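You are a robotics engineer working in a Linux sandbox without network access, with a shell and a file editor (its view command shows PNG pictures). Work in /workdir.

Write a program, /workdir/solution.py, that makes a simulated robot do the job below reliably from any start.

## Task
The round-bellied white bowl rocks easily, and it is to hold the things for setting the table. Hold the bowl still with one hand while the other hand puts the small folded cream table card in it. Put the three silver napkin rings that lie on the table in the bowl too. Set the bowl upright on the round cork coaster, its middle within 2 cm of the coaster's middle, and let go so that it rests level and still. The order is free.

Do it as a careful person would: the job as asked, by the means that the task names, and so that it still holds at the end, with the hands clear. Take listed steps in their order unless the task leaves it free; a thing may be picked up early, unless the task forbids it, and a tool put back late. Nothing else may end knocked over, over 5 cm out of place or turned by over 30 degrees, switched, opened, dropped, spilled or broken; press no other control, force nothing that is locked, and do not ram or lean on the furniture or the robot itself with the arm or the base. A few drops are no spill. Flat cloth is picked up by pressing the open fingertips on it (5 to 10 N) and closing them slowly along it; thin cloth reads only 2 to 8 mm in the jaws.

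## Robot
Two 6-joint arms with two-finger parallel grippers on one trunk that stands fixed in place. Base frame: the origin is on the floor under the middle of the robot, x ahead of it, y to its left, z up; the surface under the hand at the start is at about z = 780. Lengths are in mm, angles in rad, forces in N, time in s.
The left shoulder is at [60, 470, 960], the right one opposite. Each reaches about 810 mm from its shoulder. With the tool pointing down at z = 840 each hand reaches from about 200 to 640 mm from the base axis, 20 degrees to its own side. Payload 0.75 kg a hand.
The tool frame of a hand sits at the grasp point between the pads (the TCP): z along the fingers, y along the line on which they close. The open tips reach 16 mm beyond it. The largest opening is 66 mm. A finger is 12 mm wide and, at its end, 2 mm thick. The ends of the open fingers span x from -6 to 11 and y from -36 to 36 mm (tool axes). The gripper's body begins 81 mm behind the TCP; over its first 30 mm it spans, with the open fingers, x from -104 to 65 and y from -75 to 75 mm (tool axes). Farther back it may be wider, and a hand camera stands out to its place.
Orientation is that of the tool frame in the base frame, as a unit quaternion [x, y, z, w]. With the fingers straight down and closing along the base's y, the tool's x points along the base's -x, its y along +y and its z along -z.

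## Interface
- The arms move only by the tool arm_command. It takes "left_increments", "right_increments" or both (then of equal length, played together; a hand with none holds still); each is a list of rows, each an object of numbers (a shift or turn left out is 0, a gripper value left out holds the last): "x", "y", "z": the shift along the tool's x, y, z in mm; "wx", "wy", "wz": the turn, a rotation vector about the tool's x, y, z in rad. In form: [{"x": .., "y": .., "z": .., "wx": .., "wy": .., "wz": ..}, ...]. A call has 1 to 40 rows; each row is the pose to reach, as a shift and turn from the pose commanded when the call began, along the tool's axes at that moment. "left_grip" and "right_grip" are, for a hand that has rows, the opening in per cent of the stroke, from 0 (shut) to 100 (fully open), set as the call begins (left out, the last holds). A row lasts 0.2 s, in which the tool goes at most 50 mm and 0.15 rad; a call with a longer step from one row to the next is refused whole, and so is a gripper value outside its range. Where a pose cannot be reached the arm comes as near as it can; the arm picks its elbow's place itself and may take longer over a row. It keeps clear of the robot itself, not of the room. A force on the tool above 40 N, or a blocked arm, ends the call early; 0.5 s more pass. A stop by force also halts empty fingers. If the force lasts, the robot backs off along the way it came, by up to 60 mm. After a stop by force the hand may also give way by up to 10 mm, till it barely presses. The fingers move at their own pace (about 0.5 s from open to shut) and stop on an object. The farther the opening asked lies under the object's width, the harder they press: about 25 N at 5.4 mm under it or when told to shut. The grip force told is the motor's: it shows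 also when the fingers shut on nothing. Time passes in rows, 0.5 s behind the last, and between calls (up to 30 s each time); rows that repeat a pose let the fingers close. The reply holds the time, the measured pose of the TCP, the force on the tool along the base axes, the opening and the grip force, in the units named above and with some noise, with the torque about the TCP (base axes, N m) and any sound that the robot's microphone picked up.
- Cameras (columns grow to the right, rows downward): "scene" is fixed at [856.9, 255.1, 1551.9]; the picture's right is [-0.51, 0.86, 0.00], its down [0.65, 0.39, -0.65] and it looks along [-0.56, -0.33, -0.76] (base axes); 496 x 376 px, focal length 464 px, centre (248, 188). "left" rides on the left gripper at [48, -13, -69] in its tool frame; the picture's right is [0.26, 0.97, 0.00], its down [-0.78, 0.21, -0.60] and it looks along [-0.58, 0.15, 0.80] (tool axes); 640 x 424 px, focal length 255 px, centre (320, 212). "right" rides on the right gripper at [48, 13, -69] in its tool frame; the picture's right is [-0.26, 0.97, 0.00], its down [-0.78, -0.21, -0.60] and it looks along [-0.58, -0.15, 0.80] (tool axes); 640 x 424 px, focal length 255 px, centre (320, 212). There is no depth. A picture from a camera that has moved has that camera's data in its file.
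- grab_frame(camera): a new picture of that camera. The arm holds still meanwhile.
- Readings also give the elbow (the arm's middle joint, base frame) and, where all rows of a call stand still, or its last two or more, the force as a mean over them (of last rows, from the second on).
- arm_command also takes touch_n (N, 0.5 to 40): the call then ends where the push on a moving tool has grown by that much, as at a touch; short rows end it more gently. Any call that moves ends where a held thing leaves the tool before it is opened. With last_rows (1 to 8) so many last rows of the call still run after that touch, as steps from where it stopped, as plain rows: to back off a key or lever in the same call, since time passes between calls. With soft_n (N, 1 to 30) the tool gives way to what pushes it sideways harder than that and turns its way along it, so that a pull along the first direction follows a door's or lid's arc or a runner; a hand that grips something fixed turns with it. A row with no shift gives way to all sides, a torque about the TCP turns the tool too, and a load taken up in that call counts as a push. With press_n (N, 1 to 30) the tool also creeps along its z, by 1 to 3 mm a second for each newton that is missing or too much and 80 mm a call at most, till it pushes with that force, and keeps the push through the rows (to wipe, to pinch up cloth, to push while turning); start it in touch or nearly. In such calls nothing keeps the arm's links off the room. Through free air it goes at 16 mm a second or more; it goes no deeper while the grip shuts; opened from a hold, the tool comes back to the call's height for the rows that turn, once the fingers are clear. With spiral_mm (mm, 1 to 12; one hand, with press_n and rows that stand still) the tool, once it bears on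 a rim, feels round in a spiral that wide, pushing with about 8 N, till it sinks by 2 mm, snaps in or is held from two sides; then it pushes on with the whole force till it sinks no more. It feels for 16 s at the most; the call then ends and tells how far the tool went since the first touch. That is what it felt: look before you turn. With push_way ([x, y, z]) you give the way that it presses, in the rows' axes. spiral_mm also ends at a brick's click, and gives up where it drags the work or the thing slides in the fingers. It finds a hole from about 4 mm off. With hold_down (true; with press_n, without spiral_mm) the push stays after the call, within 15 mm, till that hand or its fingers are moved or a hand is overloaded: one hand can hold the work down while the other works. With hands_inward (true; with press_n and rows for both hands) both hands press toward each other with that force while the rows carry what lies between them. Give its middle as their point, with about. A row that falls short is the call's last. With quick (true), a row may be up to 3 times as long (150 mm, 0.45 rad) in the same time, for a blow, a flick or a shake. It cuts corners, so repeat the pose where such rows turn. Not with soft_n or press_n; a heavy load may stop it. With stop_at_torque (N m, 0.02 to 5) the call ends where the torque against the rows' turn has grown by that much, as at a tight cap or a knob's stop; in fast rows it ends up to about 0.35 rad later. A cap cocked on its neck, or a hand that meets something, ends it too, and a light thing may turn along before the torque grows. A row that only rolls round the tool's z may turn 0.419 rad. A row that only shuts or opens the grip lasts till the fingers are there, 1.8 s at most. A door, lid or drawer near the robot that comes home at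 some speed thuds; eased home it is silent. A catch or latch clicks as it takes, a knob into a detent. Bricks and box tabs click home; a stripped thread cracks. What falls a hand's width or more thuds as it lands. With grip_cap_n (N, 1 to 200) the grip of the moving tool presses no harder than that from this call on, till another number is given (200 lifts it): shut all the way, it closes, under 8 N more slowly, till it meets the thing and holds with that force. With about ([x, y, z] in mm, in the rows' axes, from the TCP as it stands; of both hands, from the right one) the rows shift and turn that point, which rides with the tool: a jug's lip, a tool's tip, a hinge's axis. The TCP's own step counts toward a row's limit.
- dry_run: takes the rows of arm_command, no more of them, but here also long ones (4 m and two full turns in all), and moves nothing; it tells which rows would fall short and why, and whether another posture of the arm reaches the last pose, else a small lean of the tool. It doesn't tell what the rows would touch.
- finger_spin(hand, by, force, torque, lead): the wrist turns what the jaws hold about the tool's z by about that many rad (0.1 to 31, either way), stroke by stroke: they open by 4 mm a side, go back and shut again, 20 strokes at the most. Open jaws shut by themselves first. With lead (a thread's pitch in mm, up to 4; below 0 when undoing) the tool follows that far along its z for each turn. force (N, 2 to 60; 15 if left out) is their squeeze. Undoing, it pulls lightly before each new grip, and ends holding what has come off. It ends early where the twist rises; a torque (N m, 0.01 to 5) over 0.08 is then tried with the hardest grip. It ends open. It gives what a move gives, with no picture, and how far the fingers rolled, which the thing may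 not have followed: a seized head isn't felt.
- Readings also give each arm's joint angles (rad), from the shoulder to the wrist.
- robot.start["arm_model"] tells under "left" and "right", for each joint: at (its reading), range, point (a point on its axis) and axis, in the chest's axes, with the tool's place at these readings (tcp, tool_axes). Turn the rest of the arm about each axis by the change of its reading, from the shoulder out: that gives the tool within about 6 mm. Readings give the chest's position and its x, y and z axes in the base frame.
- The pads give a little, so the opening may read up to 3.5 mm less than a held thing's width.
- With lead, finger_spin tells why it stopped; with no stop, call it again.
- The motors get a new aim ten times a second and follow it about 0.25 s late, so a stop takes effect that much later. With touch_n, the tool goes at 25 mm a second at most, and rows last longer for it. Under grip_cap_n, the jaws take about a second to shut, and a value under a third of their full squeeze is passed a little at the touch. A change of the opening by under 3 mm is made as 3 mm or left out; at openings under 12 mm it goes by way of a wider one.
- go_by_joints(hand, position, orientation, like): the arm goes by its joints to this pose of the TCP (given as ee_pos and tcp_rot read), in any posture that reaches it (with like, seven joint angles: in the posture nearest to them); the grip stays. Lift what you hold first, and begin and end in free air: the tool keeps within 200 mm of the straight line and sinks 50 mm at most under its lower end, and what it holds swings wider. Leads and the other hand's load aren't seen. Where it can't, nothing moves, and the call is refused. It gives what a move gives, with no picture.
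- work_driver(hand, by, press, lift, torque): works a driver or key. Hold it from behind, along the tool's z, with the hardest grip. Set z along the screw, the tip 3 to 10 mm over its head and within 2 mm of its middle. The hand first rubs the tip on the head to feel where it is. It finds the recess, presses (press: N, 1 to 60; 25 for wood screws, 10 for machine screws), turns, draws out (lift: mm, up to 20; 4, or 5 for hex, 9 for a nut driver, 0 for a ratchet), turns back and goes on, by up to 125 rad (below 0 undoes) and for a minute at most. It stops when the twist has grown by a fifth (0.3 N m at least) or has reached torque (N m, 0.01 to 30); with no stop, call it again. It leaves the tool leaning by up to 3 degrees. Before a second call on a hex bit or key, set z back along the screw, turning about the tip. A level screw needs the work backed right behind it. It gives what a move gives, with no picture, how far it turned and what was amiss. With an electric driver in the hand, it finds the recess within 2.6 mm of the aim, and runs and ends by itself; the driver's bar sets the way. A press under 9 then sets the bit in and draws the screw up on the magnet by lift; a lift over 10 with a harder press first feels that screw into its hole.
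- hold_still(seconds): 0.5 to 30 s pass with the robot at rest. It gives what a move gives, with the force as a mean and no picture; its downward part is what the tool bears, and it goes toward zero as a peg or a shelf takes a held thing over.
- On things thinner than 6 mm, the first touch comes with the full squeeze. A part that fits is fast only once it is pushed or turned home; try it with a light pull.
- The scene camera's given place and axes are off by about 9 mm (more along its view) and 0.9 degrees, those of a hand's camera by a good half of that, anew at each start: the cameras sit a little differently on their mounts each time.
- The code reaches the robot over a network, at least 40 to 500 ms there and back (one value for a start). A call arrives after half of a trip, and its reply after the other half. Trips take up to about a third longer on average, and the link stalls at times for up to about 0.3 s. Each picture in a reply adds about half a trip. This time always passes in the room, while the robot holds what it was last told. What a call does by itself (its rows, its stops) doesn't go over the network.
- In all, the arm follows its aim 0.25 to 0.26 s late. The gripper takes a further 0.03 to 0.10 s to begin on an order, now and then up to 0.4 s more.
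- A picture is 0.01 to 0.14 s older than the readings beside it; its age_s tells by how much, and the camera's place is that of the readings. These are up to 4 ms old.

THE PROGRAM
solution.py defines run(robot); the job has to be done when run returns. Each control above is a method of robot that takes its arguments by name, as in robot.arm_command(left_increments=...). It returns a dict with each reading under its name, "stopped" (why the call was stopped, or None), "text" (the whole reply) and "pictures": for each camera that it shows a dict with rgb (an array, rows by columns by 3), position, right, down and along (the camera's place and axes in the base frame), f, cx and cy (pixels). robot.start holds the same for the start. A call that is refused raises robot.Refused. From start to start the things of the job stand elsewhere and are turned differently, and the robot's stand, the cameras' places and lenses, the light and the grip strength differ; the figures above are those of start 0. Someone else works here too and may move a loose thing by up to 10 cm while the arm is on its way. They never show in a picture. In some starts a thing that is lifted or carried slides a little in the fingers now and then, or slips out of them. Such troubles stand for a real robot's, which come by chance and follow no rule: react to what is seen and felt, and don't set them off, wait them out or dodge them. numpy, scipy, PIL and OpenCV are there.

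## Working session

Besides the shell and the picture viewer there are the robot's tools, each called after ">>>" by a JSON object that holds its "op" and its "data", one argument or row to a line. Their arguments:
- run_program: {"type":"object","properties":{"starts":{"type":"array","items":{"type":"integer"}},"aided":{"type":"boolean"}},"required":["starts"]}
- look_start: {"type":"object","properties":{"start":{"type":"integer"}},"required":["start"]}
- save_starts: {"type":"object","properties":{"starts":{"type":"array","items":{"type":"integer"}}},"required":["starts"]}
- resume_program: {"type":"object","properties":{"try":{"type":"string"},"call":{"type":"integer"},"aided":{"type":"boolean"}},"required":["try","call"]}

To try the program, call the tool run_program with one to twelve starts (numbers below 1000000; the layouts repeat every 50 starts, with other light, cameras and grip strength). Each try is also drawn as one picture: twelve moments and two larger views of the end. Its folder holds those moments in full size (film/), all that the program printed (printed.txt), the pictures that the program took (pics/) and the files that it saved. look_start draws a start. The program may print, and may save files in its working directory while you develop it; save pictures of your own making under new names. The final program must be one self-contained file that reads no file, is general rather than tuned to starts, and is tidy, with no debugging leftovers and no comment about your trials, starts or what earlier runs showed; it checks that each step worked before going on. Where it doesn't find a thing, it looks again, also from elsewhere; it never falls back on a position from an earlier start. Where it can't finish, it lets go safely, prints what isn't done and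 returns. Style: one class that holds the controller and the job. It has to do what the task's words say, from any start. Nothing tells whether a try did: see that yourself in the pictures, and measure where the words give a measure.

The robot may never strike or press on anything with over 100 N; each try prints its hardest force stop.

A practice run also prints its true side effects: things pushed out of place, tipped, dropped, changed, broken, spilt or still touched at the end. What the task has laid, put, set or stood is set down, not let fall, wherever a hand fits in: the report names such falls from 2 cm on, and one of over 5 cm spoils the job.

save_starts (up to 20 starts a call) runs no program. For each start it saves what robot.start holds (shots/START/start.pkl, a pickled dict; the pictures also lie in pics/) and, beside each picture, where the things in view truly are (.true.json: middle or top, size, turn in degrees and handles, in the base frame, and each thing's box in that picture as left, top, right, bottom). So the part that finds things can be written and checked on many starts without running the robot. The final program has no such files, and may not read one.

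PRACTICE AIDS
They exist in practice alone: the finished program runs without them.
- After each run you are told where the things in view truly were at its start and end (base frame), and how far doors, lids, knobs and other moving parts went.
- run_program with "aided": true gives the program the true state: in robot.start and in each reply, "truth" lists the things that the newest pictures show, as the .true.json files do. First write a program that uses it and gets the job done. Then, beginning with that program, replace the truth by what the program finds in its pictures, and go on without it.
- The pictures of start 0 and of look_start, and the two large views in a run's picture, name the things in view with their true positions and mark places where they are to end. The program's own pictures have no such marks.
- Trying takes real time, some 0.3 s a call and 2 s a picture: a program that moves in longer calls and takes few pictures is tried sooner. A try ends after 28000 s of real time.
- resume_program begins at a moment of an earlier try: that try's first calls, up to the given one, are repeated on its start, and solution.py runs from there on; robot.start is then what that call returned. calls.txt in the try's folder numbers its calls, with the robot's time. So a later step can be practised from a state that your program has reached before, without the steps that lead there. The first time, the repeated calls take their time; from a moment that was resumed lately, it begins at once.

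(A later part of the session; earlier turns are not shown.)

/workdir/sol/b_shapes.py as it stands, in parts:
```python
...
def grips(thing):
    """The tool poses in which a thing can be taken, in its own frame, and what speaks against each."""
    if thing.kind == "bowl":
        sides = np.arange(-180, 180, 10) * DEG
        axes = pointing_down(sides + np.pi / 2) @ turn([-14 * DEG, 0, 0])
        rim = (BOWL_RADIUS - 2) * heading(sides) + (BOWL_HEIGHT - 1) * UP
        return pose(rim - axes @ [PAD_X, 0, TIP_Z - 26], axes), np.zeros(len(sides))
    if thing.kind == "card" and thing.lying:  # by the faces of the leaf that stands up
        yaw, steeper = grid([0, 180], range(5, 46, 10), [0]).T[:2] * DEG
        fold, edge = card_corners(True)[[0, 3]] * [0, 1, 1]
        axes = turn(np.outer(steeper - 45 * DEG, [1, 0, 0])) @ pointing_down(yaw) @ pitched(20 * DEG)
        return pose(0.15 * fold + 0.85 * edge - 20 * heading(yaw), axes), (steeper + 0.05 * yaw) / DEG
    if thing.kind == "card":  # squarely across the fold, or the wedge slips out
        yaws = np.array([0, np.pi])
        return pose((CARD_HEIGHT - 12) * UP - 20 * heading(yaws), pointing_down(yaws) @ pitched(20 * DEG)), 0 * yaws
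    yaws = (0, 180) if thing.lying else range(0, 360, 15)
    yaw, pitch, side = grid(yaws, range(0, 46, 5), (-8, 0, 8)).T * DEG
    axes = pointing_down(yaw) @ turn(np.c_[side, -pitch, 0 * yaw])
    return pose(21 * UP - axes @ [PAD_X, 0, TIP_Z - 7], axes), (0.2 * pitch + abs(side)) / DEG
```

```bash
cd /workdir && sed -n 420,600p sol/d_job.py; cat dev/hook.py; cat build.sh; cat dev/mock.py
```

```text
        frames = pose(places, turn(np.outer(yaws, UP)))
        costs = (self.strain(hand, frames @ hand.grasp, 66) + 0.15 * apart(places, here)
                 + np.maximum(apart(places, hand.shoulder) - 555, 0))
        for i in np.argsort(costs)[:np.isfinite(costs).sum()]:
            trial = moved(thing, places[i], frames[i, :3, :3])
            near = [gap(other, carried(frames[i], body(thing))).min() for other in self.obstacles([thing])]
            if min(near) > 35 and not self.in_the_way(trial, self.station):
                self.set_down(hand, frames[i])
                return self.withdraw(hand)
        raise RuntimeError(f"there is no free place for the {thing.kind}")

    def clear_away(self, thing):
        hand = self.take(thing)
        self.lift(hand)
        self.put_aside(hand)

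    def held_side(self, place):
        """Where the right hand holds the bowl at a station: about opposite the left hand's way in."""
        return bearing(place - self.left.shoulder) - 12 * DEG

    def bring_bowl(self):
        hand = self.take(self.bowl)
        self.lift(hand)
        empty = len(self.slots) == len(RING_SLOTS)
        yaw = self.held_side(self.station) - empty * bearing(hand.grasp[:3, 3])
        self.set_down(hand, pose(self.station, turn(yaw * UP)))
        self.withdraw(hand)

    def put_ring(self, ring):
        """Take a ring and lower it into a slot in the bowl, or first bring it nearer if it can't lean right."""
        hand = self.take(ring)
        self.lift(hand)
        slot, axes, amiss = self.ring_drop(hand, hand.grasp)
        if amiss > slot.slack + 3 * DEG:
            return self.put_aside(hand)
        outward = slot.radius * heading(slot.side + bearing(self.bowl.axes[:, 0]))
        middle = carried(np.linalg.inv(hand.grasp), body(ring)).mean(0)
        axes = self.within_reach(hand, self.bowl.place + outward + 100 * UP, middle, axes)[:3, :3]

        def over_slot(height):
            return pose(self.bowl.place + outward + height * UP - axes @ middle, axes)

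        self.travel(hand, over_slot(BOWL_HEIGHT + 62))
        self.move(hand, over_slot(BOWL_HEIGHT + 45), 12)
        self.check(hand, self.bowl, 35)
        self.move(hand, over_slot(BOWL_HEIGHT + 12), 10, 1)
        self.check(hand, self.bowl, 15)
        self.move(hand, over_slot(slot.height + 25 * amiss + 9 * ring.lying), 7, 2)
        self.loose = [thing for thing in self.loose if thing is not ring]
        self.slots.remove(slot)
        self.let_go(hand, 115 * UP - 0.4 * outward)
        self.hand_view(hand)

    def put_card(self):
        """The right hand holds the bowl while the left one lays the card in, rolled onto its side."""
        self.take(self.bowl)
        hand = self.take(self.card)
        self.lift(hand)
        side = bearing(self.bowl.axes[:, 0])
        middle = carried(np.linalg.inv(hand.grasp), [body(self.card)[:, 2].max() / 2 * UP])[0]
        roll = -50 * DEG if self.card.lying and hand.grasp[1, 1] < 0 else 50 * DEG  # the free leaf goes underneath
        axes = leaning(side + np.pi / 2, roll) @ pointing_down(side) @ pitched(20 * DEG)

        def on_the_way(step):
            return pose(self.bowl.place + turn(side * UP) @ CARD_WAY[step] - axes @ middle, axes)

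        self.travel(hand, on_the_way(0))
        sighted = False
        for step in range(1, len(CARD_WAY)):
            if step == 3 and not sighted:
                raise RuntimeError("the bowl can't be seen past the card")
            self.move(hand, on_the_way(step), 12, step > 1)
            if step <= 3:
                sighted |= self.sight(hand, self.bowl, 15 if sighted else 40)
        self.loose = [thing for thing in self.loose if thing is not self.card]
        self.let_go(hand, -110 * axes[:, 2])
        self.set_grip(hand, 100); self.hand_view(hand)
        self.park(hand)

    def set_on_coaster(self):
        """Carry the bowl to the coaster, stopping beside it for a look, and let go."""
        hand = self.right if self.right.load is not None else self.take(self.bowl)
        self.lift(hand)
        sides = np.arange(-200, 0, 5) * DEG
        turns = turn(np.outer(sides - bearing(hand.grasp[:3, 3]), UP))

        def short_by(distance, height):
            return pose(self.coaster.place + (COASTER_HEIGHT + height) * UP - distance * heading(sides), turns)

        above = handling(self.bowl).lift
        costs = sum(self.strain(hand, frames @ hand.grasp, 30, [self.coaster])
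                    for frames in (short_by(0, 0), short_by(55, above)))
        costs += 0.15 * abs(wrap(bearing(turns[..., 0]) - bearing(self.bowl.axes[:, 0]))) / DEG
        rim = carried(short_by(55, above), body(self.bowl))[..., 0]
        costs += np.maximum(rim.max(1) - DECOR_EDGE + 25, 0) + np.maximum(PLATFORM_EDGE + 25 - rim.min(1), 0)
        best = costs.argmin()
        if not np.isfinite(costs[best]):
            raise RuntimeError("the bowl can't be brought over the coaster")
        for distance, reach in (55, 35), (38, 15):
            self.travel(hand, short_by(distance, above)[best] @ hand.grasp)
            self.check(hand, self.coaster, reach)
        self.set_down(hand, short_by(0, 0)[best])
        self.withdraw(hand)
        self.park(hand)

    def next_step(self):
        """Do what is due; False once nothing is left."""
        for thing in self.obstacles():
            if not thing.sure and not self.find(thing):
                raise RuntimeError(f"the {thing.kind} is nowhere to be seen")
        if not self.loose:
            if apart(self.bowl.place, self.coaster.place) < 12:
                return False
            self.set_on_coaster()
            return True
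        if self.station is None:
            self.station = self.choose_station()
        if len(self.slots) == len(RING_SLOTS):
            self.bowl.axes = turn(self.held_side(self.station) * UP)
        hindering = [thing for thing in self.loose if self.in_the_way(thing, self.station)]
        rings = [thing for thing in self.loose if thing.kind == "ring"]
        if apart(self.bowl.place, self.station) > 22:
            if hindering:
                self.clear_away(min(hindering, key=lambda thing: self.best_grip(thing)[2]))
            else:
                self.bring_bowl()
        elif rings:
            self.put_ring(min(rings, key=lambda ring: self.best_grip(ring)[2]))
        elif hindering:
            self.clear_away(self.card)
        else:
            self.put_card()
        return True

    def free_hands(self):
        """After a mishap: get clear, and put what is still held back where it came from."""
        for hand in self.hands:
            here = self.where(hand)
            if hand.load is None and here[2, 3] < 930:
                self.set_grip(hand, max(self.opening(hand) / 0.66 - 1, 55))
                self.move(hand, backed(here, 95), 15)
            elif hand.load is not None:
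                if hand.load is not self.bowl and apart(here[:3, 3], self.bowl.place) < BOWL_RADIUS:
                    self.move(hand, backed(here, 70), 15)
                home = frame_of(hand.load)
                if np.linalg.norm((here - home @ hand.grasp)[:3, 3]) > 8:
                    self.set_down(hand, home)
                self.withdraw(hand)

    def run(self):
        for hand in self.hands:
            self.calibrate(hand)
        self.survey()
        while self.setbacks < 6:
            try:
                if self.setbacks:
                    self.free_hands()
                if not self.next_step():
                    return
                self.setbacks = 0
            except (RuntimeError, self.robot.Refused) as trouble:
                print(trouble)
                self.setbacks += 1


def run(robot):
    BowlFiller(robot).run()


# ==== dev hook
import pickle, time, traceback
np.set_printoptions(precision=0, suppress=True, linewidth=200)
LOG = []; TRACE = []; _job = []
def _say(*a): TRACE.append(f"{_job[0].reading.get('clock', 0):6.1f} c{_calls[0]:3d} " + " ".join(map(str, a)))
_calls = [0]
class _Robot:
    def __init__(s, r): s.r = r; s.start = r.start; s.Refused = r.Refused
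    def __getattr__(s, n):
        f = getattr(s.r, n)
        def g(**k):
            out = f(**k); _calls[0] += 1
            if n == 'grab_frame':
                j = _job[0]; c = k['camera']; p = out['pictures'][c]
                LOG.append(dict(cam=c, call=_calls[0], pic={**p, 'rgb': cv2.imencode('.png', np.asarray(p['rgb']))[1]}, truth=out.get('truth'), fits=[], r={a: b for a, b in j.reading.items() if a not in ('pictures', 'truth')}, hands={h.name: pickle.loads(pickle.dumps(h)) for h in j.hands}))
            elif n == 'arm_command':
                h = 'left' if 'left_increments' in k else 'right'
                ex = [l for l in out['text'].split('\n') if not l.startswith(('left_', 'right_', 'clock', 'chest')) and 'allow' not in l and 'so far' not in l]
                _say('      cmd', h[0], len(k[h + '_increments']), np.array(out[h + '_ee_pos']), 'o', out[h + '_opening'], 'F', np.array(out[h + '_contact_force']), *ex)
            return out
        return g
def _wrap(name):
    f = getattr(BowlFiller, name)
    def g(s, *a, **k):
        _say(name, *[getattr(x, 'name', None) or f"{x.kind}{x.place[:2]}" for x in a if isinstance(x, SimpleNamespace)])
        return f(s, *a, **k)
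    setattr(BowlFiller, name, g)
for _n in HOOKED: _wrap(_n)
_seek = seek
def seek(view, thing, reach, *a, **k):
    t = time.process_time(); f = _seek(view, thing, reach, *a, **k)
    if f is None: _say('    seek', thing.kind, reach, 'none'); return f
    ol = outline_of(view, moved(thing, f.place, f.axes))[0][0]
    if thing.kind in ('bowl', 'coaster'): ol = ol @ f.turn.T
    if LOG: LOG[-1]['fits'].append((thing.kind, f.quality, project(view, f.place + ol)[0] if len(ol) else np.zeros((0, 2))))
    _say('    seek', f'#{len(LOG) - 1}', thing.kind + 'L' * thing.lying, reach, f'q{f.quality:.2f} s{f.seen:.2f}', f.place, 'd', f.place - thing.place, 'tilt', np.cross(f.axes[:, 2], UP)[:2] / DEG, f'{time.process_time() - t:.1f}s')
    return f
_let_go = BowlFiller.let_go
def _lg(s, hand, *a):
    def st(tag):
        T = s.robot.grab_frame(camera='scene').get('truth')
        b = [t for t in T if t['name'] == 'cereal bowl'][0]; R = turn(-bearing(s.bowl.axes[:, 0]) * UP); c = np.array(b['centre']) * FLAT
        _say('  TRUE', tag, 'bowl', np.array(b['centre']), 'tilt', b['tilt'], *[f"{t['name'][-4:]}{R @ (np.array(t['centre']) - c)}t{t['tilt']}" for t in T if t['name'] in ('napkin ring', 'table card') and apart(np.array(t['centre']), c) < 85])
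    into = AIDED and (hand.load is s.bowl or apart(s.where(hand)[:3, 3], s.bowl.place) < 70)
    if into: st('before ' + hand.load.kind)
    _let_go(s, hand, *a)
    if into: st('after')
BowlFiller.let_go = _lg
_print = print
def print(*a): _say('PRINT', *a); _print(f'c{_calls[0]}', *a)
def run(robot):
    global AIDED; AIDED = bool(robot.start.get('truth'))
    j = BowlFiller(_Robot(robot)); _job.append(j)
    try: MAIN(j)
    except Exception: _print(traceback.format_exc()[-700:])
    finally:
        pickle.dump(LOG, open('log2.pkl', 'wb')); open('trace.txt', 'w').write('\n'.join(TRACE) + '\n')
#!/bin/bash
# build.sh [final | extra.py]
cd /workdir; cat sol/[a-d]_*.py > solution.py
if [ "$1" != final ]; then
python - >> solution.py <<'P'
import re
s=open('/workdir/sol/d_job.py').read()
names=[n for n in re.findall(r'    def (\w+)',s) if n in 'look_round find take lift let_go set_down put_aside clear_away bring_bowl put_ring put_card set_on_coaster free_hands verify inspect take_lying_card'.split()]
print(f'\nHOOKED = {names}\nMAIN = lambda j: j.run()')
P
cat dev/hook.py >> solution.py; [ -n "$1" ] && cat $1 >> solution.py
fi
python -c "import ast;ast.parse(open('/workdir/solution.py').read())"
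import glob,sys,time; sys.path.insert(0,'/workdir/dev')
exec(''.join(open(f).read() for f in sorted(glob.glob('/workdir/sol/[a-d]_*.py'))))
from st import things
from data import load
np.set_printoptions(precision=0,suppress=True,linewidth=200)
class Mock:
    class Refused(Exception): pass
    def __init__(s):
        s.p={'left':pose([268,110,1090],pointing_down(0.)),'right':pose([268,-110,1100],pointing_down(0.))}; s.o={'left':66,'right':66}; s.start=s.rd(); s.calls=0; s.rows=0; s.minroom=(99,''); s.maxs=0; s.minb=(9,'')
    def rd(s):
        r=dict(stopped=None,text='')
        for h,p in s.p.items(): r[h+'_ee_pos']=p[:3,3]; r[h+'_tcp_rot']=Rotation.from_matrix(p[:3,:3]).as_quat(); r[h+'_opening']=s.o[h]
        return r
    def arm_command(s,**k):
        h='left' if 'left_increments' in k else 'right'; p0=s.p[h]; s.calls+=1; j=s.job; H=getattr(j,h); F=[]
        for r in k[h+'_increments']:
            p=p0@pose([r['x'],r['y'],r['z']],turn([r['wx'],r['wy'],r['wz']])); d=np.linalg.inv(s.p[h])@p
            assert np.linalg.norm(d[:3,3])<50 and np.linalg.norm(turn_of(d[:3,:3]))<.15; s.p[h]=p; s.rows+=1; F.append(p)
        F=np.array(F); s.maxs=max(s.maxs,j.stretch(H,F).max()); s.minb=min(s.minb,(round(float(j.bend(H,F).min()),2),j.op[:8]))
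        if h+'_grip' in k: s.o[h]=k[h+'_grip']*.66 if k[h+'_grip'] else {'ring':44,'card':20,'bowl':10}[j.target.kind]
        but=[j.target]+[j.bowl]*(j.op in('put_ring','put_card'))+[j.coaster,j.bowl]*(j.op=='set_on_coaster')
        s.minroom=min(s.minroom,(round(j.room(H,F,s.o[h],but).min()),j.op))
        return s.rd()
class J(BowlFiller):
    target=None; op=''
    def calibrate(s,h): return True
    def survey(s):
        t=s.t; m=lambda k,p,y=0.:make_thing(k,[*p,780],y)
        s.bowl=m('bowl',t['bowl']); s.coaster=m('coaster',t['coaster']); s.card=m('card',t['card'],t['yaw']); s.loose=[m('ring',r) for r in t['rings']]+[s.card]
        for x in s.obstacles(): x.sure=True
    def sight(s,*a,**k): return True
    def verify(s): return True
    def take(s,t):
        s.target=t; h,g,c=s.best_grip(t); s.ops.append(f'{t.kind[0]}{h.name[0].upper()}{c:.0f}'); return super().take(t)
for n in('clear_away','bring_bowl','put_ring','put_card','set_on_coaster','put_aside'):
    def w(n=n):
        f=getattr(BowlFiller,n)
        def g(s,*a):
            s.op=n
            if n=='put_aside': s.ops[-1]+='>'
            return f(s,*a)
        setattr(J,n,g)
    w()
if __name__=='__main__':
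  for i in eval(sys.argv[1]):
    r=Mock(); j=J(r); r.job=j; j.t=things(i); j.ops=[]; t0=time.time(); j.run()
    print(i,j.station[:2],' '.join(j.ops),'|',r.calls,r.minroom[0],r.minroom[1][:8],round(r.maxs),*r.minb)
```

```bash
cd /workdir && cat dev/ed.py && cat dev/tr.sh dev/falls.sh dev/v.py && sed -i 's/range(5, 46, 10)/range(5, 36, 10)/' sol/b_shapes.py && sed -i 's/    def verify(s): return True/    def verify(s): return True\n    def hand_view(s,h): pass/' dev/mock.py && python dev/mock.py "range(40)" && ./build.sh
```

```text
A,B,C,D='sol/a_head.py','sol/b_shapes.py','sol/c_vision.py','sol/d_job.py'
def sub(f,a,b):
    s=open(f).read(); assert s.count(a)==1,(f,a,s.count(a)); open(f,'w').write(s.replace(a,b))
def between(f,a,b,new):
    s=open(f).read(); assert s.count(a)==1,(f,a,s.count(a)); i=s.index(a); j=s.index(b,i+1) if b else len(s); open(f,'w').write(s[:i]+new+s[j:])
#!/bin/bash
# tr.sh RUNGLOB : lines before each mishap
for d in /workdir/runs/$1; do echo "== $(basename $d)"; grep -v " cmd " $d/trace.txt | grep -B${2:-2} -A${3:-0} PRINT | cut -c1-140; done
#!/bin/bash
# falls.sh RUNGLOB : per release, the things that moved
python - "$1" <<'P'
import glob,re,sys,numpy as np
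for d in sorted(glob.glob('/workdir/runs/'+sys.argv[1]),key=lambda d:int(d.split('start')[-1])):
    L=[l for l in open(d+'/trace.txt') if 'TRUE' in l]; out=[]
    P=lambda l:[(k,np.array([float(x) for x in v.split()]),t) for k,v,t in re.findall(r'(ring|card)\[([^\]]*)\]t(\d+)',l)]
    for a,b in zip(L[::2],L[1::2]):
        kind=a.split('before ')[1][:4]
        if kind=='bowl': continue
        A=[x for x in P(a) if x[0]==kind]; B=[x for x in P(b) if x[0]==kind]
        if not A or not B: out.append(kind[0]+'?'); continue
        n=max(A,key=lambda x:x[1][2]); m=min(B,key=lambda x:np.linalg.norm(x[1][:2]-n[1][:2]))
        out.append(f"{kind[0]}({n[1][0]:.0f},{n[1][1]:.0f},{n[1][2]-780:.0f})t{n[2]}>{m[1][2]-780:.0f}t{m[2]}"+''.join(f' B{t}' for t in re.findall(r'tilt (\d+)',a+b) if int(t)>1))
    print(d.split('start')[-1],*out)
P
# v.py RUN "[idx]" cols scale : pictures of a try with the fits drawn in
import sys,pickle,cv2,glob,numpy as np; sys.path.insert(0,'/workdir/dev')
from mont import mont
ims=[];lab=[]
for run in sorted(glob.glob(f'/workdir/runs/{sys.argv[1]}')):
  L=pickle.load(open(run+'/log2.pkl','rb')); n=len(L)
  for i in eval(sys.argv[2]):
    if i>=n: continue
    l=L[i]; im=cv2.imdecode(l['pic']['rgb'],1)[:,:,::-1].copy()
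    for k,q,uv in l['fits']:
        for u in np.clip(uv,-99,9999): cv2.circle(im,(int(u[0]),int(u[1])),1,(0,255,0) if q>.5 else (0,0,255),-1)
    ims.append(im); lab.append(f"{run.split('start')[-1]}#{i%n} "+' '.join(f'{k[:2]}{q:.2f}' for k,q,_ in l['fits']))
mont(ims,'/workdir/dev/m.png',int(sys.argv[3]) if len(sys.argv)>3 else 5,float(sys.argv[4]) if len(sys.argv)>4 else .5,lab)
0 [360. -20.] cL40> bR3 rL0 rL6 rL7 bR4 cL0 | 95 6 clear_aw 585 0.46 put_asid
1 [360. -40.] bR4 rL2 rL0 rL21 bR4 cL9 | 84 24 set_on_c 589 0.58 put_card
2 [360. -20.] bR1 rL0 rL1 rL5 bR4 cL9 | 83 26 set_on_c 585 0.57 put_card
3 [360. -20.] rR14> bR1 rR0 rL1 rL5 bR4 cL35 | 96 23 put_asid 586 0.45 put_asid
4 [360. -20.] bR2 rL0 rL0 rL11 bR4 cL8 | 83 16 set_on_c 571 0.35 put_ring
5 [360. -20.] cL3> bR0 rL0 rL6 rR8 bR4 cL0 | 97 27 put_ring 586 0.4 put_ring
6 [360. -20.] cL5> bR0 rL0 rL1 rR8 bR4 cL0 | 97 25 put_ring 571 0.53 put_asid
7 [360. -20.] cL9> bR0 rL3 rL5 rL10 bR4 cL0 | 95 21 put_asid 573 0.27 put_ring
8 [350. -40.] cL3> bR1 rL0 rL11 rR18 bR5 cL0 | 96 27 put_ring 577 0.44 put_ring
9 [360. -20.] cL7> bR0 rL0 rL11 rL29 bR4 cL0 | 96 20 put_ring 587 0.5 put_asid
10 [360. -20.] bR3 rL4 rL10 rL34 bR4 cL5 | 83 13 put_ring 584 0.57 put_card
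11 [360. -20.] cL7> bR0 rL0 rL0 rL11 bR4 cL0 | 95 25 put_ring 571 0.4 put_asid
12 [350. -20.] cL9> bR1 rL0 rL5 rR18 bR5 cL0 | 97 29 put_asid 583 0.55 put_asid
13 [360. -20.] rL2> bR1 rL0 rL1 rL9 bR4 cL19 | 97 17 put_card 585 0.51 put_card
14 [360. -20.] cL20> bR0 rL0 rL1 rL12 bR4 cL0 | 95 14 clear_aw 585 0.38 put_asid
15 [360. -20.] rR7> cL8> bR0 rR0 rL0 rL16 bR4 cL0 | 109 18 put_asid 585 0.37 put_asid
16 [360. -20.] bR0 rL0 rL0 rL29 bR4 cL4 | 84 14 put_ring 574 0.4 put_ring
17 [350. -50.] bR0 rL0 rL0 rL5 bR5 cL9 | 83 19 put_card 582 0.51 put_card
18 [360. -20.] cL6> bR0 rL0 rL1 rL13 bR4 cL0 | 96 24 put_ring 586 0.5 put_asid
19 [360. -20.] bR0 rL0 rL3 rL7 bR4 cL9 | 83 24 put_ring 584 0.57 put_card
20 [390. -30.] bR0 rL0 rL0 rL7 bR4 cL6 | 82 22 put_card 587 0.43 put_card
21 [360. -20.] cL3> bR0 rL1 rL3 rL25 bR4 cL0 | 97 19 put_ring 580 0.34 put_ring
22 [360. -40.] bR0 rL0 rL0 rL5 bR4 cL5 | 82 28 put_ring 586 0.49 put_ring
23 [360. -20.] bR0 rL0 rL0 rL18 bR4 cL6 | 83 25 put_ring 571 0.47 put_ring
24 [360. -20.] cL3> bR1 rL5 rL6 rL47> rR10 bR4 cL0 | 106 9 put_asid 585 0.24 put_asid
25 [360. -20.] cL6> bR3 rL0 rL5 rR16 bR4 cL0 | 97 26 put_ring 585 0.45 put_ring
26 [360. -20.] cL1> bR0 rL0 rL2 rL8 bR4 cL0 | 95 27 put_ring 577 0.38 put_asid
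27 [350. -50.] bR0 rL0 rL3 rL10 bR5 cL3 | 83 28 put_ring 585 0.42 put_ring
28 [360. -20.] bR4 rL0 rL9 rL41> rL37> rL11 bR4 cL1 | 107 14 put_ring 580 0.29 put_asid
29 [360. -20.] cL3> rR11> bR3 rR0 rL0 rL5 bR4 cL0 | 109 31 put_ring 585 0.4 put_ring
30 [360. -20.] bR2 rL0 rL5 rL44> rL37> rL33 bR4 cL3 | 105 19 put_ring 586 0.29 put_asid
31 [360. -20.] bR0 rL0 rL0 rL10 bR4 cL9 | 83 22 put_card 586 0.47 put_card
32 [360. -20.] bR3 rL0 rL3 rL5 bR4 cL5 | 83 27 put_ring 586 0.57 put_card
33 [360. -20.] cL0> rR11> bR4 rR0 rL0 rL10 bR4 cL0 | 106 26 put_ring 585 0.38 put_asid
34 [360. -20.] cL3> bR0 rL3 rL5 rL45> rL37> rL0 bR4 cL5 | 117 20 put_asid 586 0.29 put_asid
35 [360. -20.] cL2> bR0 rL0 rL5 rL6 bR4 cL0 | 97 25 put_ring 584 0.35 put_asid
36 [360. -20.] cL45> bR0 rL1 rL3 rL5 bR4 cL5 | 95 4 clear_aw 585 0.39 put_asid
37 [360. -20.] rL0> cL21> bR1 rL1 rL4 rL5 bR4 cL0 | 108 15 clear_aw 586 0.32 put_asid
38 [360. -20.] bR0 rL10 rL5 rR32 bR4 cL4 | 83 24 put_ring 586 0.54 set_on_c
39 [350. -50.] cL5> bR0 rL1 rL6 rL15 bR5 cL0 | 95 23 clear_aw 582 0.42 put_asid
```

>>> {"op": "run_program", "data": {
  "starts": [4,19,20,21,22,23,24,25,26,27,29,30],
  "aided": true
}}

```text
start 4: the program ran to its end; ended at 220 s after 140 calls; force stops 0; side effects: none; picture: runs/027_start4/film.png
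truly, at the start (base frame, mm): cereal bowl middle [496.0, -108.0, 814.0], turned -152.0 degrees; table card middle [329.0, 149.0, 808.0], turned 178.0 degrees; bowl top [496.0, -108.0, 788.0], turned -152.0 degrees; napkin ring middle [616.0, 60.0, 794.0], turned 172.0 degrees; napkin ring middle [343.0, 271.0, 794.0], turned 176.0 degrees; napkin ring middle [431.0, 256.0, 794.0], turned -145.0 degrees; coaster top [572.0, -281.0, 786.0], turned -171.0 degrees
truly, at the end (base frame, mm): cereal bowl middle [574.0, -280.0, 820.0], turned 145.0 degrees; table card middle [566.0, -270.0, 845.0], turned 39.0 degrees; bowl top [574.0, -280.0, 794.0], turned 145.0 degrees; napkin ring middle [611.0, -287.0, 830.0], turned 26.0 degrees; napkin ring middle [567.0, -314.0, 825.0], turned 106.0 degrees; napkin ring middle [570.0, -268.0, 808.0], turned -165.0 degrees; coaster top [572.0, -281.0, 786.0], turned -171.0 degrees; coaster middle [572.0, -281.0, 783.0], turned -171.0 degrees; medium white pumpkin middle [695.0, 415.0, 833.0], turned -172.0 degrees

start 19: the program ran to its end; ended at 192 s after 137 calls; force stops 0; side effects: none; picture: runs/027_start19/film.png
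truly, at the start (base frame, mm): cereal bowl middle [440.0, -88.0, 814.0], turned -87.0 degrees; table card middle [270.0, 224.0, 808.0], turned 19.0 degrees; bowl top [440.0, -88.0, 788.0], turned -87.0 degrees; napkin ring middle [565.0, 68.0, 794.0], turned 150.0 degrees; napkin ring middle [304.0, 307.0, 794.0], turned 20.0 degrees; napkin ring middle [439.0, 202.0, 794.0], turned -52.0 degrees; coaster top [438.0, -301.0, 786.0], turned 91.0 degrees; coaster middle [438.0, -301.0, 783.0], turned 91.0 degrees; medium white pumpkin middle [645.0, 465.0, 833.0], turned -172.0 degrees; dark carved bookend middle [739.0, 174.0, 878.0], turned -180.0 degrees; thin coverless book middle [743.0, -89.0, 865.0], turned 0.0 degrees; glue-stained coverless book middle [741.0, -60.0, 860.0], turned 0.0 degrees; tall coverless book middle [743.0, -28.0, 864.0], turned 0.0 degrees
truly, at the end (base frame, mm): cereal bowl middle [439.0, -301.0, 820.0], turned -114.0 degrees; table card middle [427.0, -305.0, 845.0], turned 106.0 degrees; bowl top [439.0, -301.0, 794.0], turned -114.0 degrees; napkin ring middle [459.0, -272.0, 830.0], turned 81.0 degrees; napkin ring middle [468.0, -321.0, 827.0], turned 59.0 degrees; napkin ring middle [427.0, -301.0, 808.0], turned -10.0 degrees; coaster top [438.0, -301.0, 786.0], turned 91.0 degrees; coaster middle [438.0, -301.0, 783.0], turned 91.0 degrees; medium white pumpkin middle [645.0, 465.0, 833.0], turned -172.0 degrees; green candle lighter middle [675.0, -627.0, 790.0], turned 0.0 degrees
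truly, parts that move: lighter gas slider slides from 0 (shut) to 12 (open) mm: 0 at the start, 0 to 0 on the way, 0 at the end; lighter trigger slides from 0 (shut) to 9 (open) mm: -0 at the start, -0 to -0 on the way, -0 at the end

start 20: the program ran to its end; ended at 221 s after 160 calls; force stops 0; side effects: none; picture: runs/027_start20/film.png
truly, at the start (base frame, mm): cereal bowl middle [357.0, -97.0, 814.0], turned 62.0 degrees; table card middle [293.0, 89.0, 808.0], turned 108.0 degrees; bowl top [357.0, -97.0, 788.0], turned 62.0 degrees; napkin ring middle [430.0, 87.0, 794.0], turned -95.0 degrees; napkin ring middle [313.0, 308.0, 794.0], turned -101.0 degrees; napkin ring middle [422.0, 228.0, 794.0], turned 100.0 degrees; coaster top [443.0, -344.0, 786.0], turned 155.0 degrees; coaster middle [443.0, -344.0, 783.0], turned 155.0 degrees; thin coverless book middle [743.0, -139.0, 865.0], turned 0.0 degrees
truly, at the end (base frame, mm): cereal bowl middle [440.0, -343.0, 820.0], turned 35.0 degrees; table card middle [429.0, -349.0, 845.0], turned 114.0 degrees; bowl top [440.0, -343.0, 794.0], turned 35.0 degrees; napkin ring middle [429.0, -342.0, 808.0], turned 19.0 degrees; napkin ring middle [450.0, -318.0, 821.0], turned -89.0 degrees; napkin ring middle [469.0, -362.0, 826.0], turned 105.0 degrees; coaster top [443.0, -344.0, 786.0], turned 155.0 degrees; coaster middle [443.0, -344.0, 783.0], turned 155.0 degrees
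truly, parts that move: lighter gas slider slides from 0 (shut) to 12 (open) mm: 0 at the start, 0 to 0 on the way, 0 at the end
c35 the ring is not where it was

start 21: the program ran to its end; ended at 316 s after 179 calls; force stops 0; side effects: none; picture: runs/027_start21/film.png
truly, at the start (base frame, mm): cereal bowl middle [355.0, -133.0, 814.0], turned 142.0 degrees; table card middle [392.0, 82.0, 808.0], turned 98.0 degrees; bowl top [355.0, -133.0, 788.0], turned 142.0 degrees; napkin ring middle [589.0, 62.0, 794.0], turned 105.0 degrees; napkin ring middle [394.0, 214.0, 794.0], turned -29.0 degrees; napkin ring middle [525.0, 164.0, 794.0], turned -42.0 degrees; coaster top [330.0, -396.0, 786.0], turned 125.0 degrees; coaster middle [330.0, -396.0, 783.0], turned 125.0 degrees
truly, at the end (base frame, mm): cereal bowl middle [322.0, -398.0, 820.0], turned 113.0 degrees; table card middle [310.0, -403.0, 846.0], turned 109.0 degrees; napkin ring middle [342.0, -369.0, 829.0], turned 20.0 degrees; napkin ring middle [309.0, -398.0, 808.0], turned 48.0 degrees; napkin ring middle [350.0, -418.0, 826.0], turned -11.0 degrees; coaster middle [330.0, -395.0, 783.0], turned 125.0 degrees
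c51 the right hand stopped: out of reach

start 22: the program ran to its end; ended at 281 s after 152 calls; force stops 0; side effects: none; picture: runs/027_start22/film.png
truly, at the start (base frame, mm): cereal bowl middle [297.0, -38.0, 814.0], turned -93.0 degrees; table card middle [363.0, 120.0, 808.0], turned -113.0 degrees; bowl top [297.0, -38.0, 788.0], turned -93.0 degrees; napkin ring middle [403.0, 251.0, 794.0], turned -18.0 degrees; napkin ring middle [356.0, 323.0, 794.0], turned 91.0 degrees; napkin ring middle [521.0, 311.0, 794.0], turned -161.0 degrees; coaster top [292.0, -229.0, 786.0], turned -101.0 degrees; coaster middle [292.0, -229.0, 783.0], turned -101.0 degrees; medium white pumpkin middle [645.0, 465.0, 833.0], turned -172.0 degrees; tall coverless book middle [743.0, -28.0, 864.0], turned 0.0 degrees; glue-stained coverless book middle [741.0, -60.0, 860.0], turned 0.0 degrees; thin coverless book middle [743.0, -89.0, 865.0], turned 0.0 degrees; short pale coverless book middle [743.0, 1.0, 854.0], turned 0.0 degrees; short tan coverless book middle [742.0, 34.0, 853.0], turned 0.0 degrees; dark carved bookend middle [739.0, 174.0, 878.0], turned -180.0 degrees
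truly, at the end (base frame, mm): cereal bowl middle [302.0, -229.0, 820.0], turned 150.0 degrees; table card middle [294.0, -217.0, 847.0], turned -150.0 degrees; bowl top [302.0, -229.0, 794.0], turned 150.0 degrees; napkin ring middle [307.0, -216.0, 812.0], turned -40.0 degrees; napkin ring middle [286.0, -254.0, 823.0], turned 19.0 degrees; napkin ring middle [330.0, -234.0, 824.0], turned 39.0 degrees; coaster top [292.0, -229.0, 786.0], turned -101.0 degrees; coaster middle [292.0, -229.0, 783.0], turned -101.0 degrees; medium white pumpkin middle [645.0, 465.0, 833.0], turned -172.0 degrees; green candle lighter middle [675.0, -627.0, 790.0], turned 0.0 degrees
c126 the bowl slipped out of the right hand

start 23: the program ran to its end; ended at 202 s after 138 calls; force stops 0; side effects: none; picture: runs/027_start23/film.png
truly, at the start (base frame, mm): cereal bowl middle [324.0, -204.0, 814.0], turned -104.0 degrees; table card middle [391.0, 147.0, 808.0], turned -113.0 degrees; napkin ring middle [509.0, -3.0, 794.0], turned -58.0 degrees; napkin ring middle [295.0, 198.0, 794.0], turned 21.0 degrees; napkin ring middle [486.0, 173.0, 794.0], turned 127.0 degrees; coaster top [503.0, -344.0, 786.0], turned 101.0 degrees; coaster middle [503.0, -344.0, 783.0], turned 101.0 degrees; thin coverless book middle [743.0, -139.0, 865.0], turned 0.0 degrees; glue-stained coverless book middle [741.0, -110.0, 860.0], turned 0.0 degrees; brown carved bookend middle [746.0, -273.0, 878.0], turned 0.0 degrees; tall coverless book middle [743.0, -78.0, 864.0], turned 0.0 degrees; short pale coverless book middle [743.0, -49.0, 854.0], turned 0.0 degrees
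truly, at the end (base frame, mm): cereal bowl middle [501.0, -342.0, 820.0], turned -143.0 degrees; table card middle [489.0, -342.0, 845.0], turned -91.0 degrees; bowl top [501.0, -342.0, 794.0], turned -143.0 degrees; napkin ring middle [529.0, -319.0, 829.0], turned -110.0 degrees; napkin ring middle [523.0, -370.0, 826.0], turned 24.0 degrees; napkin ring middle [489.0, -338.0, 808.0], turned 156.0 degrees; coaster top [503.0, -344.0, 786.0], turned 101.0 degrees; coaster middle [503.0, -344.0, 783.0], turned 101.0 degrees
truly, parts that move: lighter gas slider slides from 0 (shut) to 12 (open) mm: 0 at the start, 0 to 0 on the way, 0 at the end; lighter trigger slides from 0 (shut) to 9 (open) mm: -0 at the start, -0 to -0 on the way, -0 at the end

start 24: the program ran to its end; ended at 265 s after 176 calls; force stops 0; side effects: none; picture: runs/027_start24/film.png
truly, at the start (base frame, mm): cereal bowl middle [498.0, -142.0, 814.0], turned 54.0 degrees; table card middle [377.0, 36.0, 808.0], turned 85.0 degrees; bowl top [498.0, -142.0, 788.0], turned 54.0 degrees; napkin ring middle [623.0, 50.0, 794.0], turned -3.0 degrees; napkin ring middle [517.0, 107.0, 794.0], turned -71.0 degrees; napkin ring middle [426.0, 201.0, 794.0], turned 48.0 degrees; coaster top [458.0, -456.0, 786.0], turned 155.0 degrees; coaster middle [458.0, -456.0, 783.0], turned 155.0 degrees
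truly, at the end (base frame, mm): cereal bowl middle [459.0, -454.0, 820.0], turned 28.0 degrees; table card middle [447.0, -458.0, 845.0], turned 104.0 degrees; bowl top [459.0, -454.0, 794.0], turned 28.0 degrees; napkin ring middle [485.0, -426.0, 831.0], turned -126.0 degrees; napkin ring middle [481.0, -480.0, 825.0], turned -122.0 degrees; napkin ring middle [447.0, -448.0, 808.0], turned 111.0 degrees; coaster top [458.0, -456.0, 786.0], turned 155.0 degrees; coaster middle [458.0, -456.0, 783.0], turned 155.0 degrees
truly, parts that move: lighter gas slider slides from 0 (shut) to 12 (open) mm: 0 at the start, 0 to 0 on the way, 0 at the end

start 25: the program ran to its end; ended at 234 s after 154 calls; force stops 0; side effects: none; picture: runs/027_start25/film.png
truly, at the start (base frame, mm): cereal bowl middle [517.0, -129.0, 814.0], turned -54.0 degrees; table card middle [409.0, 49.0, 808.0], turned 58.0 degrees; bowl top [517.0, -129.0, 788.0], turned -54.0 degrees; napkin ring middle [570.0, 17.0, 794.0], turned -4.0 degrees; napkin ring middle [466.0, 253.0, 794.0], turned -106.0 degrees; napkin ring middle [546.0, 192.0, 794.0], turned -148.0 degrees; coaster top [324.0, -342.0, 786.0], turned -15.0 degrees; coaster middle [324.0, -342.0, 783.0], turned -15.0 degrees
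truly, at the end (base frame, mm): cereal bowl middle [325.0, -344.0, 820.0], turned -20.0 degrees; table card middle [314.0, -350.0, 845.0], turned 113.0 degrees; bowl top [325.0, -344.0, 794.0], turned -20.0 degrees; napkin ring middle [353.0, -364.0, 826.0], turned 102.0 degrees; napkin ring middle [313.0, -343.0, 808.0], turned -56.0 degrees; napkin ring middle [337.0, -321.0, 821.0], turned 126.0 degrees; coaster top [324.0, -342.0, 786.0], turned -15.0 degrees; coaster middle [324.0, -342.0, 783.0], turned -15.0 degrees

start 26: the program ran to its end; ended at 204 s after 148 calls; force stops 0; side effects: none; picture: runs/027_start26/film.png
truly, at the start (base frame, mm): cereal bowl middle [406.0, -122.0, 814.0], turned 174.0 degrees; table card middle [346.0, 94.0, 808.0], turned 140.0 degrees; bowl top [406.0, -122.0, 788.0], turned 174.0 degrees; napkin ring middle [577.0, 24.0, 794.0], turned -48.0 degrees; napkin ring middle [530.0, 182.0, 794.0], turned -88.0 degrees; napkin ring middle [478.0, 315.0, 794.0], turned 46.0 degrees; coaster top [390.0, -345.0, 786.0], turned -100.0 degrees; coaster middle [390.0, -345.0, 783.0], turned -100.0 degrees
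truly, at the end (base frame, mm): cereal bowl middle [393.0, -345.0, 820.0], turned 161.0 degrees; table card middle [381.0, -351.0, 846.0], turned 111.0 degrees; bowl top [393.0, -345.0, 794.0], turned 161.0 degrees; napkin ring middle [410.0, -314.0, 830.0], turned -121.0 degrees; napkin ring middle [423.0, -362.0, 827.0], turned -60.0 degrees; napkin ring middle [381.0, -346.0, 808.0], turned 83.0 degrees; coaster top [390.0, -345.0, 786.0], turned -100.0 degrees; coaster middle [390.0, -345.0, 783.0], turned -100.0 degrees; medium white pumpkin middle [695.0, 415.0, 833.0], turned -172.0 degrees

start 27: the program ran to its end; ended at 231 s after 152 calls; force stops 0; side effects: none; picture: runs/027_start27/film.png
truly, at the start (base frame, mm): cereal bowl middle [358.0, -75.0, 814.0], turned -81.0 degrees; table card middle [418.0, 93.0, 808.0], turned -87.0 degrees; bowl top [358.0, -75.0, 788.0], turned -81.0 degrees; napkin ring middle [617.0, 156.0, 794.0], turned 12.0 degrees; napkin ring middle [502.0, 303.0, 794.0], turned 74.0 degrees; napkin ring middle [448.0, 199.0, 794.0], turned -114.0 degrees; coaster top [508.0, -245.0, 786.0], turned -148.0 degrees; coaster middle [508.0, -245.0, 783.0], turned -148.0 degrees
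truly, at the end (base frame, mm): cereal bowl middle [507.0, -243.0, 820.0], turned -130.0 degrees; table card middle [494.0, -243.0, 845.0], turned -94.0 degrees; bowl top [507.0, -243.0, 794.0], turned -130.0 degrees; napkin ring middle [526.0, -223.0, 822.0], turned -114.0 degrees; napkin ring middle [497.0, -236.0, 808.0], turned 107.0 degrees; napkin ring middle [525.0, -272.0, 825.0], turned 172.0 degrees; coaster top [508.0, -245.0, 786.0], turned -148.0 degrees; coaster middle [508.0, -245.0, 783.0], turned -148.0 degrees

start 29: the program ran to its end; ended at 358 s after 220 calls; force stops 0; side effects: none; picture: runs/027_start29/film.png
truly, at the start (base frame, mm): cereal bowl middle [512.0, -164.0, 814.0], turned -40.0 degrees; table card middle [330.0, -54.0, 808.0], turned 76.0 degrees; bowl top [512.0, -164.0, 788.0], turned -40.0 degrees; napkin ring middle [432.0, 2.0, 794.0], turned -170.0 degrees; napkin ring middle [351.0, 144.0, 794.0], turned 14.0 degrees; napkin ring middle [448.0, 237.0, 794.0], turned -101.0 degrees; coaster top [384.0, -424.0, 786.0], turned -19.0 degrees; coaster middle [384.0, -424.0, 783.0], turned -19.0 degrees
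truly, at the end (base frame, mm): cereal bowl middle [386.0, -423.0, 820.0], turned -29.0 degrees; table card middle [374.0, -426.0, 845.0], turned 104.0 degrees; bowl top [386.0, -423.0, 794.0], turned -29.0 degrees; napkin ring middle [374.0, -420.0, 808.0], turned 156.0 degrees; napkin ring middle [399.0, -399.0, 821.0], turned -68.0 degrees; napkin ring middle [411.0, -446.0, 825.0], turned -116.0 degrees; coaster top [384.0, -424.0, 786.0], turned -19.0 degrees; coaster middle [384.0, -424.0, 783.0], turned -19.0 degrees
c17 the card is not where it was
c151 the card slipped out of the left hand

start 30: the program ran to its end; ended at 238 s after 169 calls; force stops 0; side effects: none; picture: runs/027_start30/film.png
truly, at the start (base frame, mm): cereal bowl middle [485.0, -50.0, 814.0], turned -90.0 degrees; table card middle [421.0, 211.0, 808.0], turned 110.0 degrees; bowl top [485.0, -50.0, 788.0], turned -90.0 degrees; napkin ring middle [583.0, 171.0, 794.0], turned 126.0 degrees; napkin ring middle [312.0, 254.0, 794.0], turned 143.0 degrees; napkin ring middle [551.0, 333.0, 794.0], turned -130.0 degrees; coaster top [352.0, -360.0, 786.0], turned 164.0 degrees; coaster middle [352.0, -360.0, 783.0], turned 164.0 degrees
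truly, at the end (base frame, mm): cereal bowl middle [347.0, -359.0, 820.0], turned -81.0 degrees; table card middle [335.0, -366.0, 846.0], turned 113.0 degrees; napkin ring middle [377.0, -378.0, 829.0], turned -12.0 degrees; napkin ring middle [336.0, -364.0, 808.0], turned -162.0 degrees; napkin ring middle [363.0, -328.0, 827.0], turned 141.0 degrees; coaster middle [352.0, -360.0, 783.0], turned 164.0 degrees
```

```bash
cd /workdir; dev/falls.sh '027_*'; grep -B8 -A6 PRINT runs/027_start21/trace.txt | cut -c1-200; grep -v " cmd " runs/027_start22/trace.txt | grep -B8 -A22 PRINT | cut -c1-170
```

```text
4 r(-1,-11,25)t9>22t0 r(29,21,44)t24>39t28 r(-25,27,48)t23>45t40 c(0,-11,80)t52>60t85
19 r(-1,-12,25)t9>22t0 r(28,21,46)t23>41t26 r(-25,26,46)t21>46t21 c(4,-12,77)t51>59t86
20 r(-1,-11,27)t14>22t0 r(29,23,47)t25>40t32 r(-23,26,55)t14>35t56 c(4,-13,77)t49>59t86
  84.0 c 45 set_down right
  84.0 c 46       cmd r 6 [383. -90. 866.] o 8.5 F [-14. -14.  -2.]
  86.1 c 47       cmd r 4 [385. -86. 845.] o 8.5 F [4. 3. 4.]
  87.8 c 48       cmd r 5 [387. -81. 836.] o 9.2 F [ 5.  1. 12.]
  89.8 c 49       cmd r 4 [387. -84. 828.] o 10.3 F [-0. -6. 12.]
  91.6 c 50   TRUE before bowl bowl [368. -22. 814.] tilt 0
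  91.6 c 50 let_go right
  91.6 c 51       cmd r 5 [388. -83. 829.] o 27.4 F [4. 3. 1.] right hand out of reach, approached as far as the arm can: row 1 (row 1: the arm can't take that pose from this posture; short by 0.0 mm 
  94.2 c 51 PRINT the right hand stopped: out of reach
  94.2 c 51 free_hands
  94.2 c 52       cmd r 5 [387. -84. 829.] o 36.3 F [-4. -4. -0.]
  96.1 c 53       cmd r 8 [ 376. -110.  886.] o 36.3 F [-3. -1. -9.]
  98.5 c 53 put_ring ring[395. 212.]
  98.5 c 53 take ring[395. 212.]
  98.5 c 54       cmd r 11 [ 281. -423.  969.] o 36.3 F [13.  4.  1.]
 209.5 c112     seek #35 bowl 40 q0.85 s0.28 [356. -40. 781.] d [10.  9.  1.] tilt [-1. -1.] 0.1s
 212.2 c114     seek #36 bowl 15 q0.86 s0.36 [357. -42. 781.] d [-1. -0.  1.] tilt [-0.  0.] 0.0s
 214.7 c116     seek #37 bowl 15 q0.76 s0.38 [356. -44. 780.] d [-1. -1. -0.] tilt [-0. -0.] 0.0s
 218.8 c119   TRUE before card bowl [353. -49. 814.] tilt 0 card[ -3. -10. 861.]t50 ring[ -7.  -9. 802.]t0 ring[ 27.  21. 819.]t28 ring[-23.  18. 816.]t57
 218.8 c119 let_go left
 224.6 c122   TRUE after bowl [353. -48. 814.] tilt 0 card[  1. -16. 842.]t74 ring[ -6. -10. 802.]t0 ring[ 28.  21. 819.]t28 ring[-22.  18. 816.]t57
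 231.8 c125 set_on_coaster
 231.8 c125 lift right
 233.8 c126 PRINT the bowl slipped out of the right hand
 233.8 c126 free_hands
 238.4 c128 find bowl[340. -54.]
 238.4 c128 look_round bowl[340. -54.]
 240.9 c130     seek #41 bowl 135 q1.00 s0.93 [329. -50. 778.] d [-11.   4.  -2.] tilt [ 1. -2.] 1.0s
 240.9 c130 set_on_coaster
 240.9 c130 take bowl[336. -48.]
 246.5 c133     seek #42 bowl 35 q1.00 s0.46 [342. -56. 780.] d [ 6. -8. -0.] tilt [-2. -2.] 0.1s
 249.3 c135     seek #43 bowl 15 q0.99 s0.35 [346. -60. 780.] d [-0.  0.  0.] tilt [-0.  0.] 0.0s
 255.8 c138 lift right
 262.9 c141     seek #44 coaster 35 q0.94 s0.33 [ 295. -229.  778.] d [ 8. -5. -2.] tilt [ 0. -0.] 0.1s
 265.0 c143     seek #45 coaster 15 q0.87 s0.31 [ 295. -230.  784.] d [-1. -1.  4.] tilt [0. 0.] 0.0s
 265.0 c143 set_down right
 272.6 c148   TRUE before bowl bowl [ 303. -229.  821.] tilt 2 card[-13.  -7. 847.]t84 ring[-12.   5. 812.]t10 ring[ 23. -19. 825.]t12 ring[  8.  27. 824.]t67
 272.6 c148 let_go right
 278.2 c151   TRUE after bowl [ 302. -229.  820.] tilt 0 card[-13.  -7. 847.]t84 ring[-12.   6. 812.]t10 ring[ 23. -19. 823.]t11 ring[  8.  27. 824.]t68Traceback (most recent call last):
  File "<stdin>", line 6, in <module>
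IndexError: list index out of range
```

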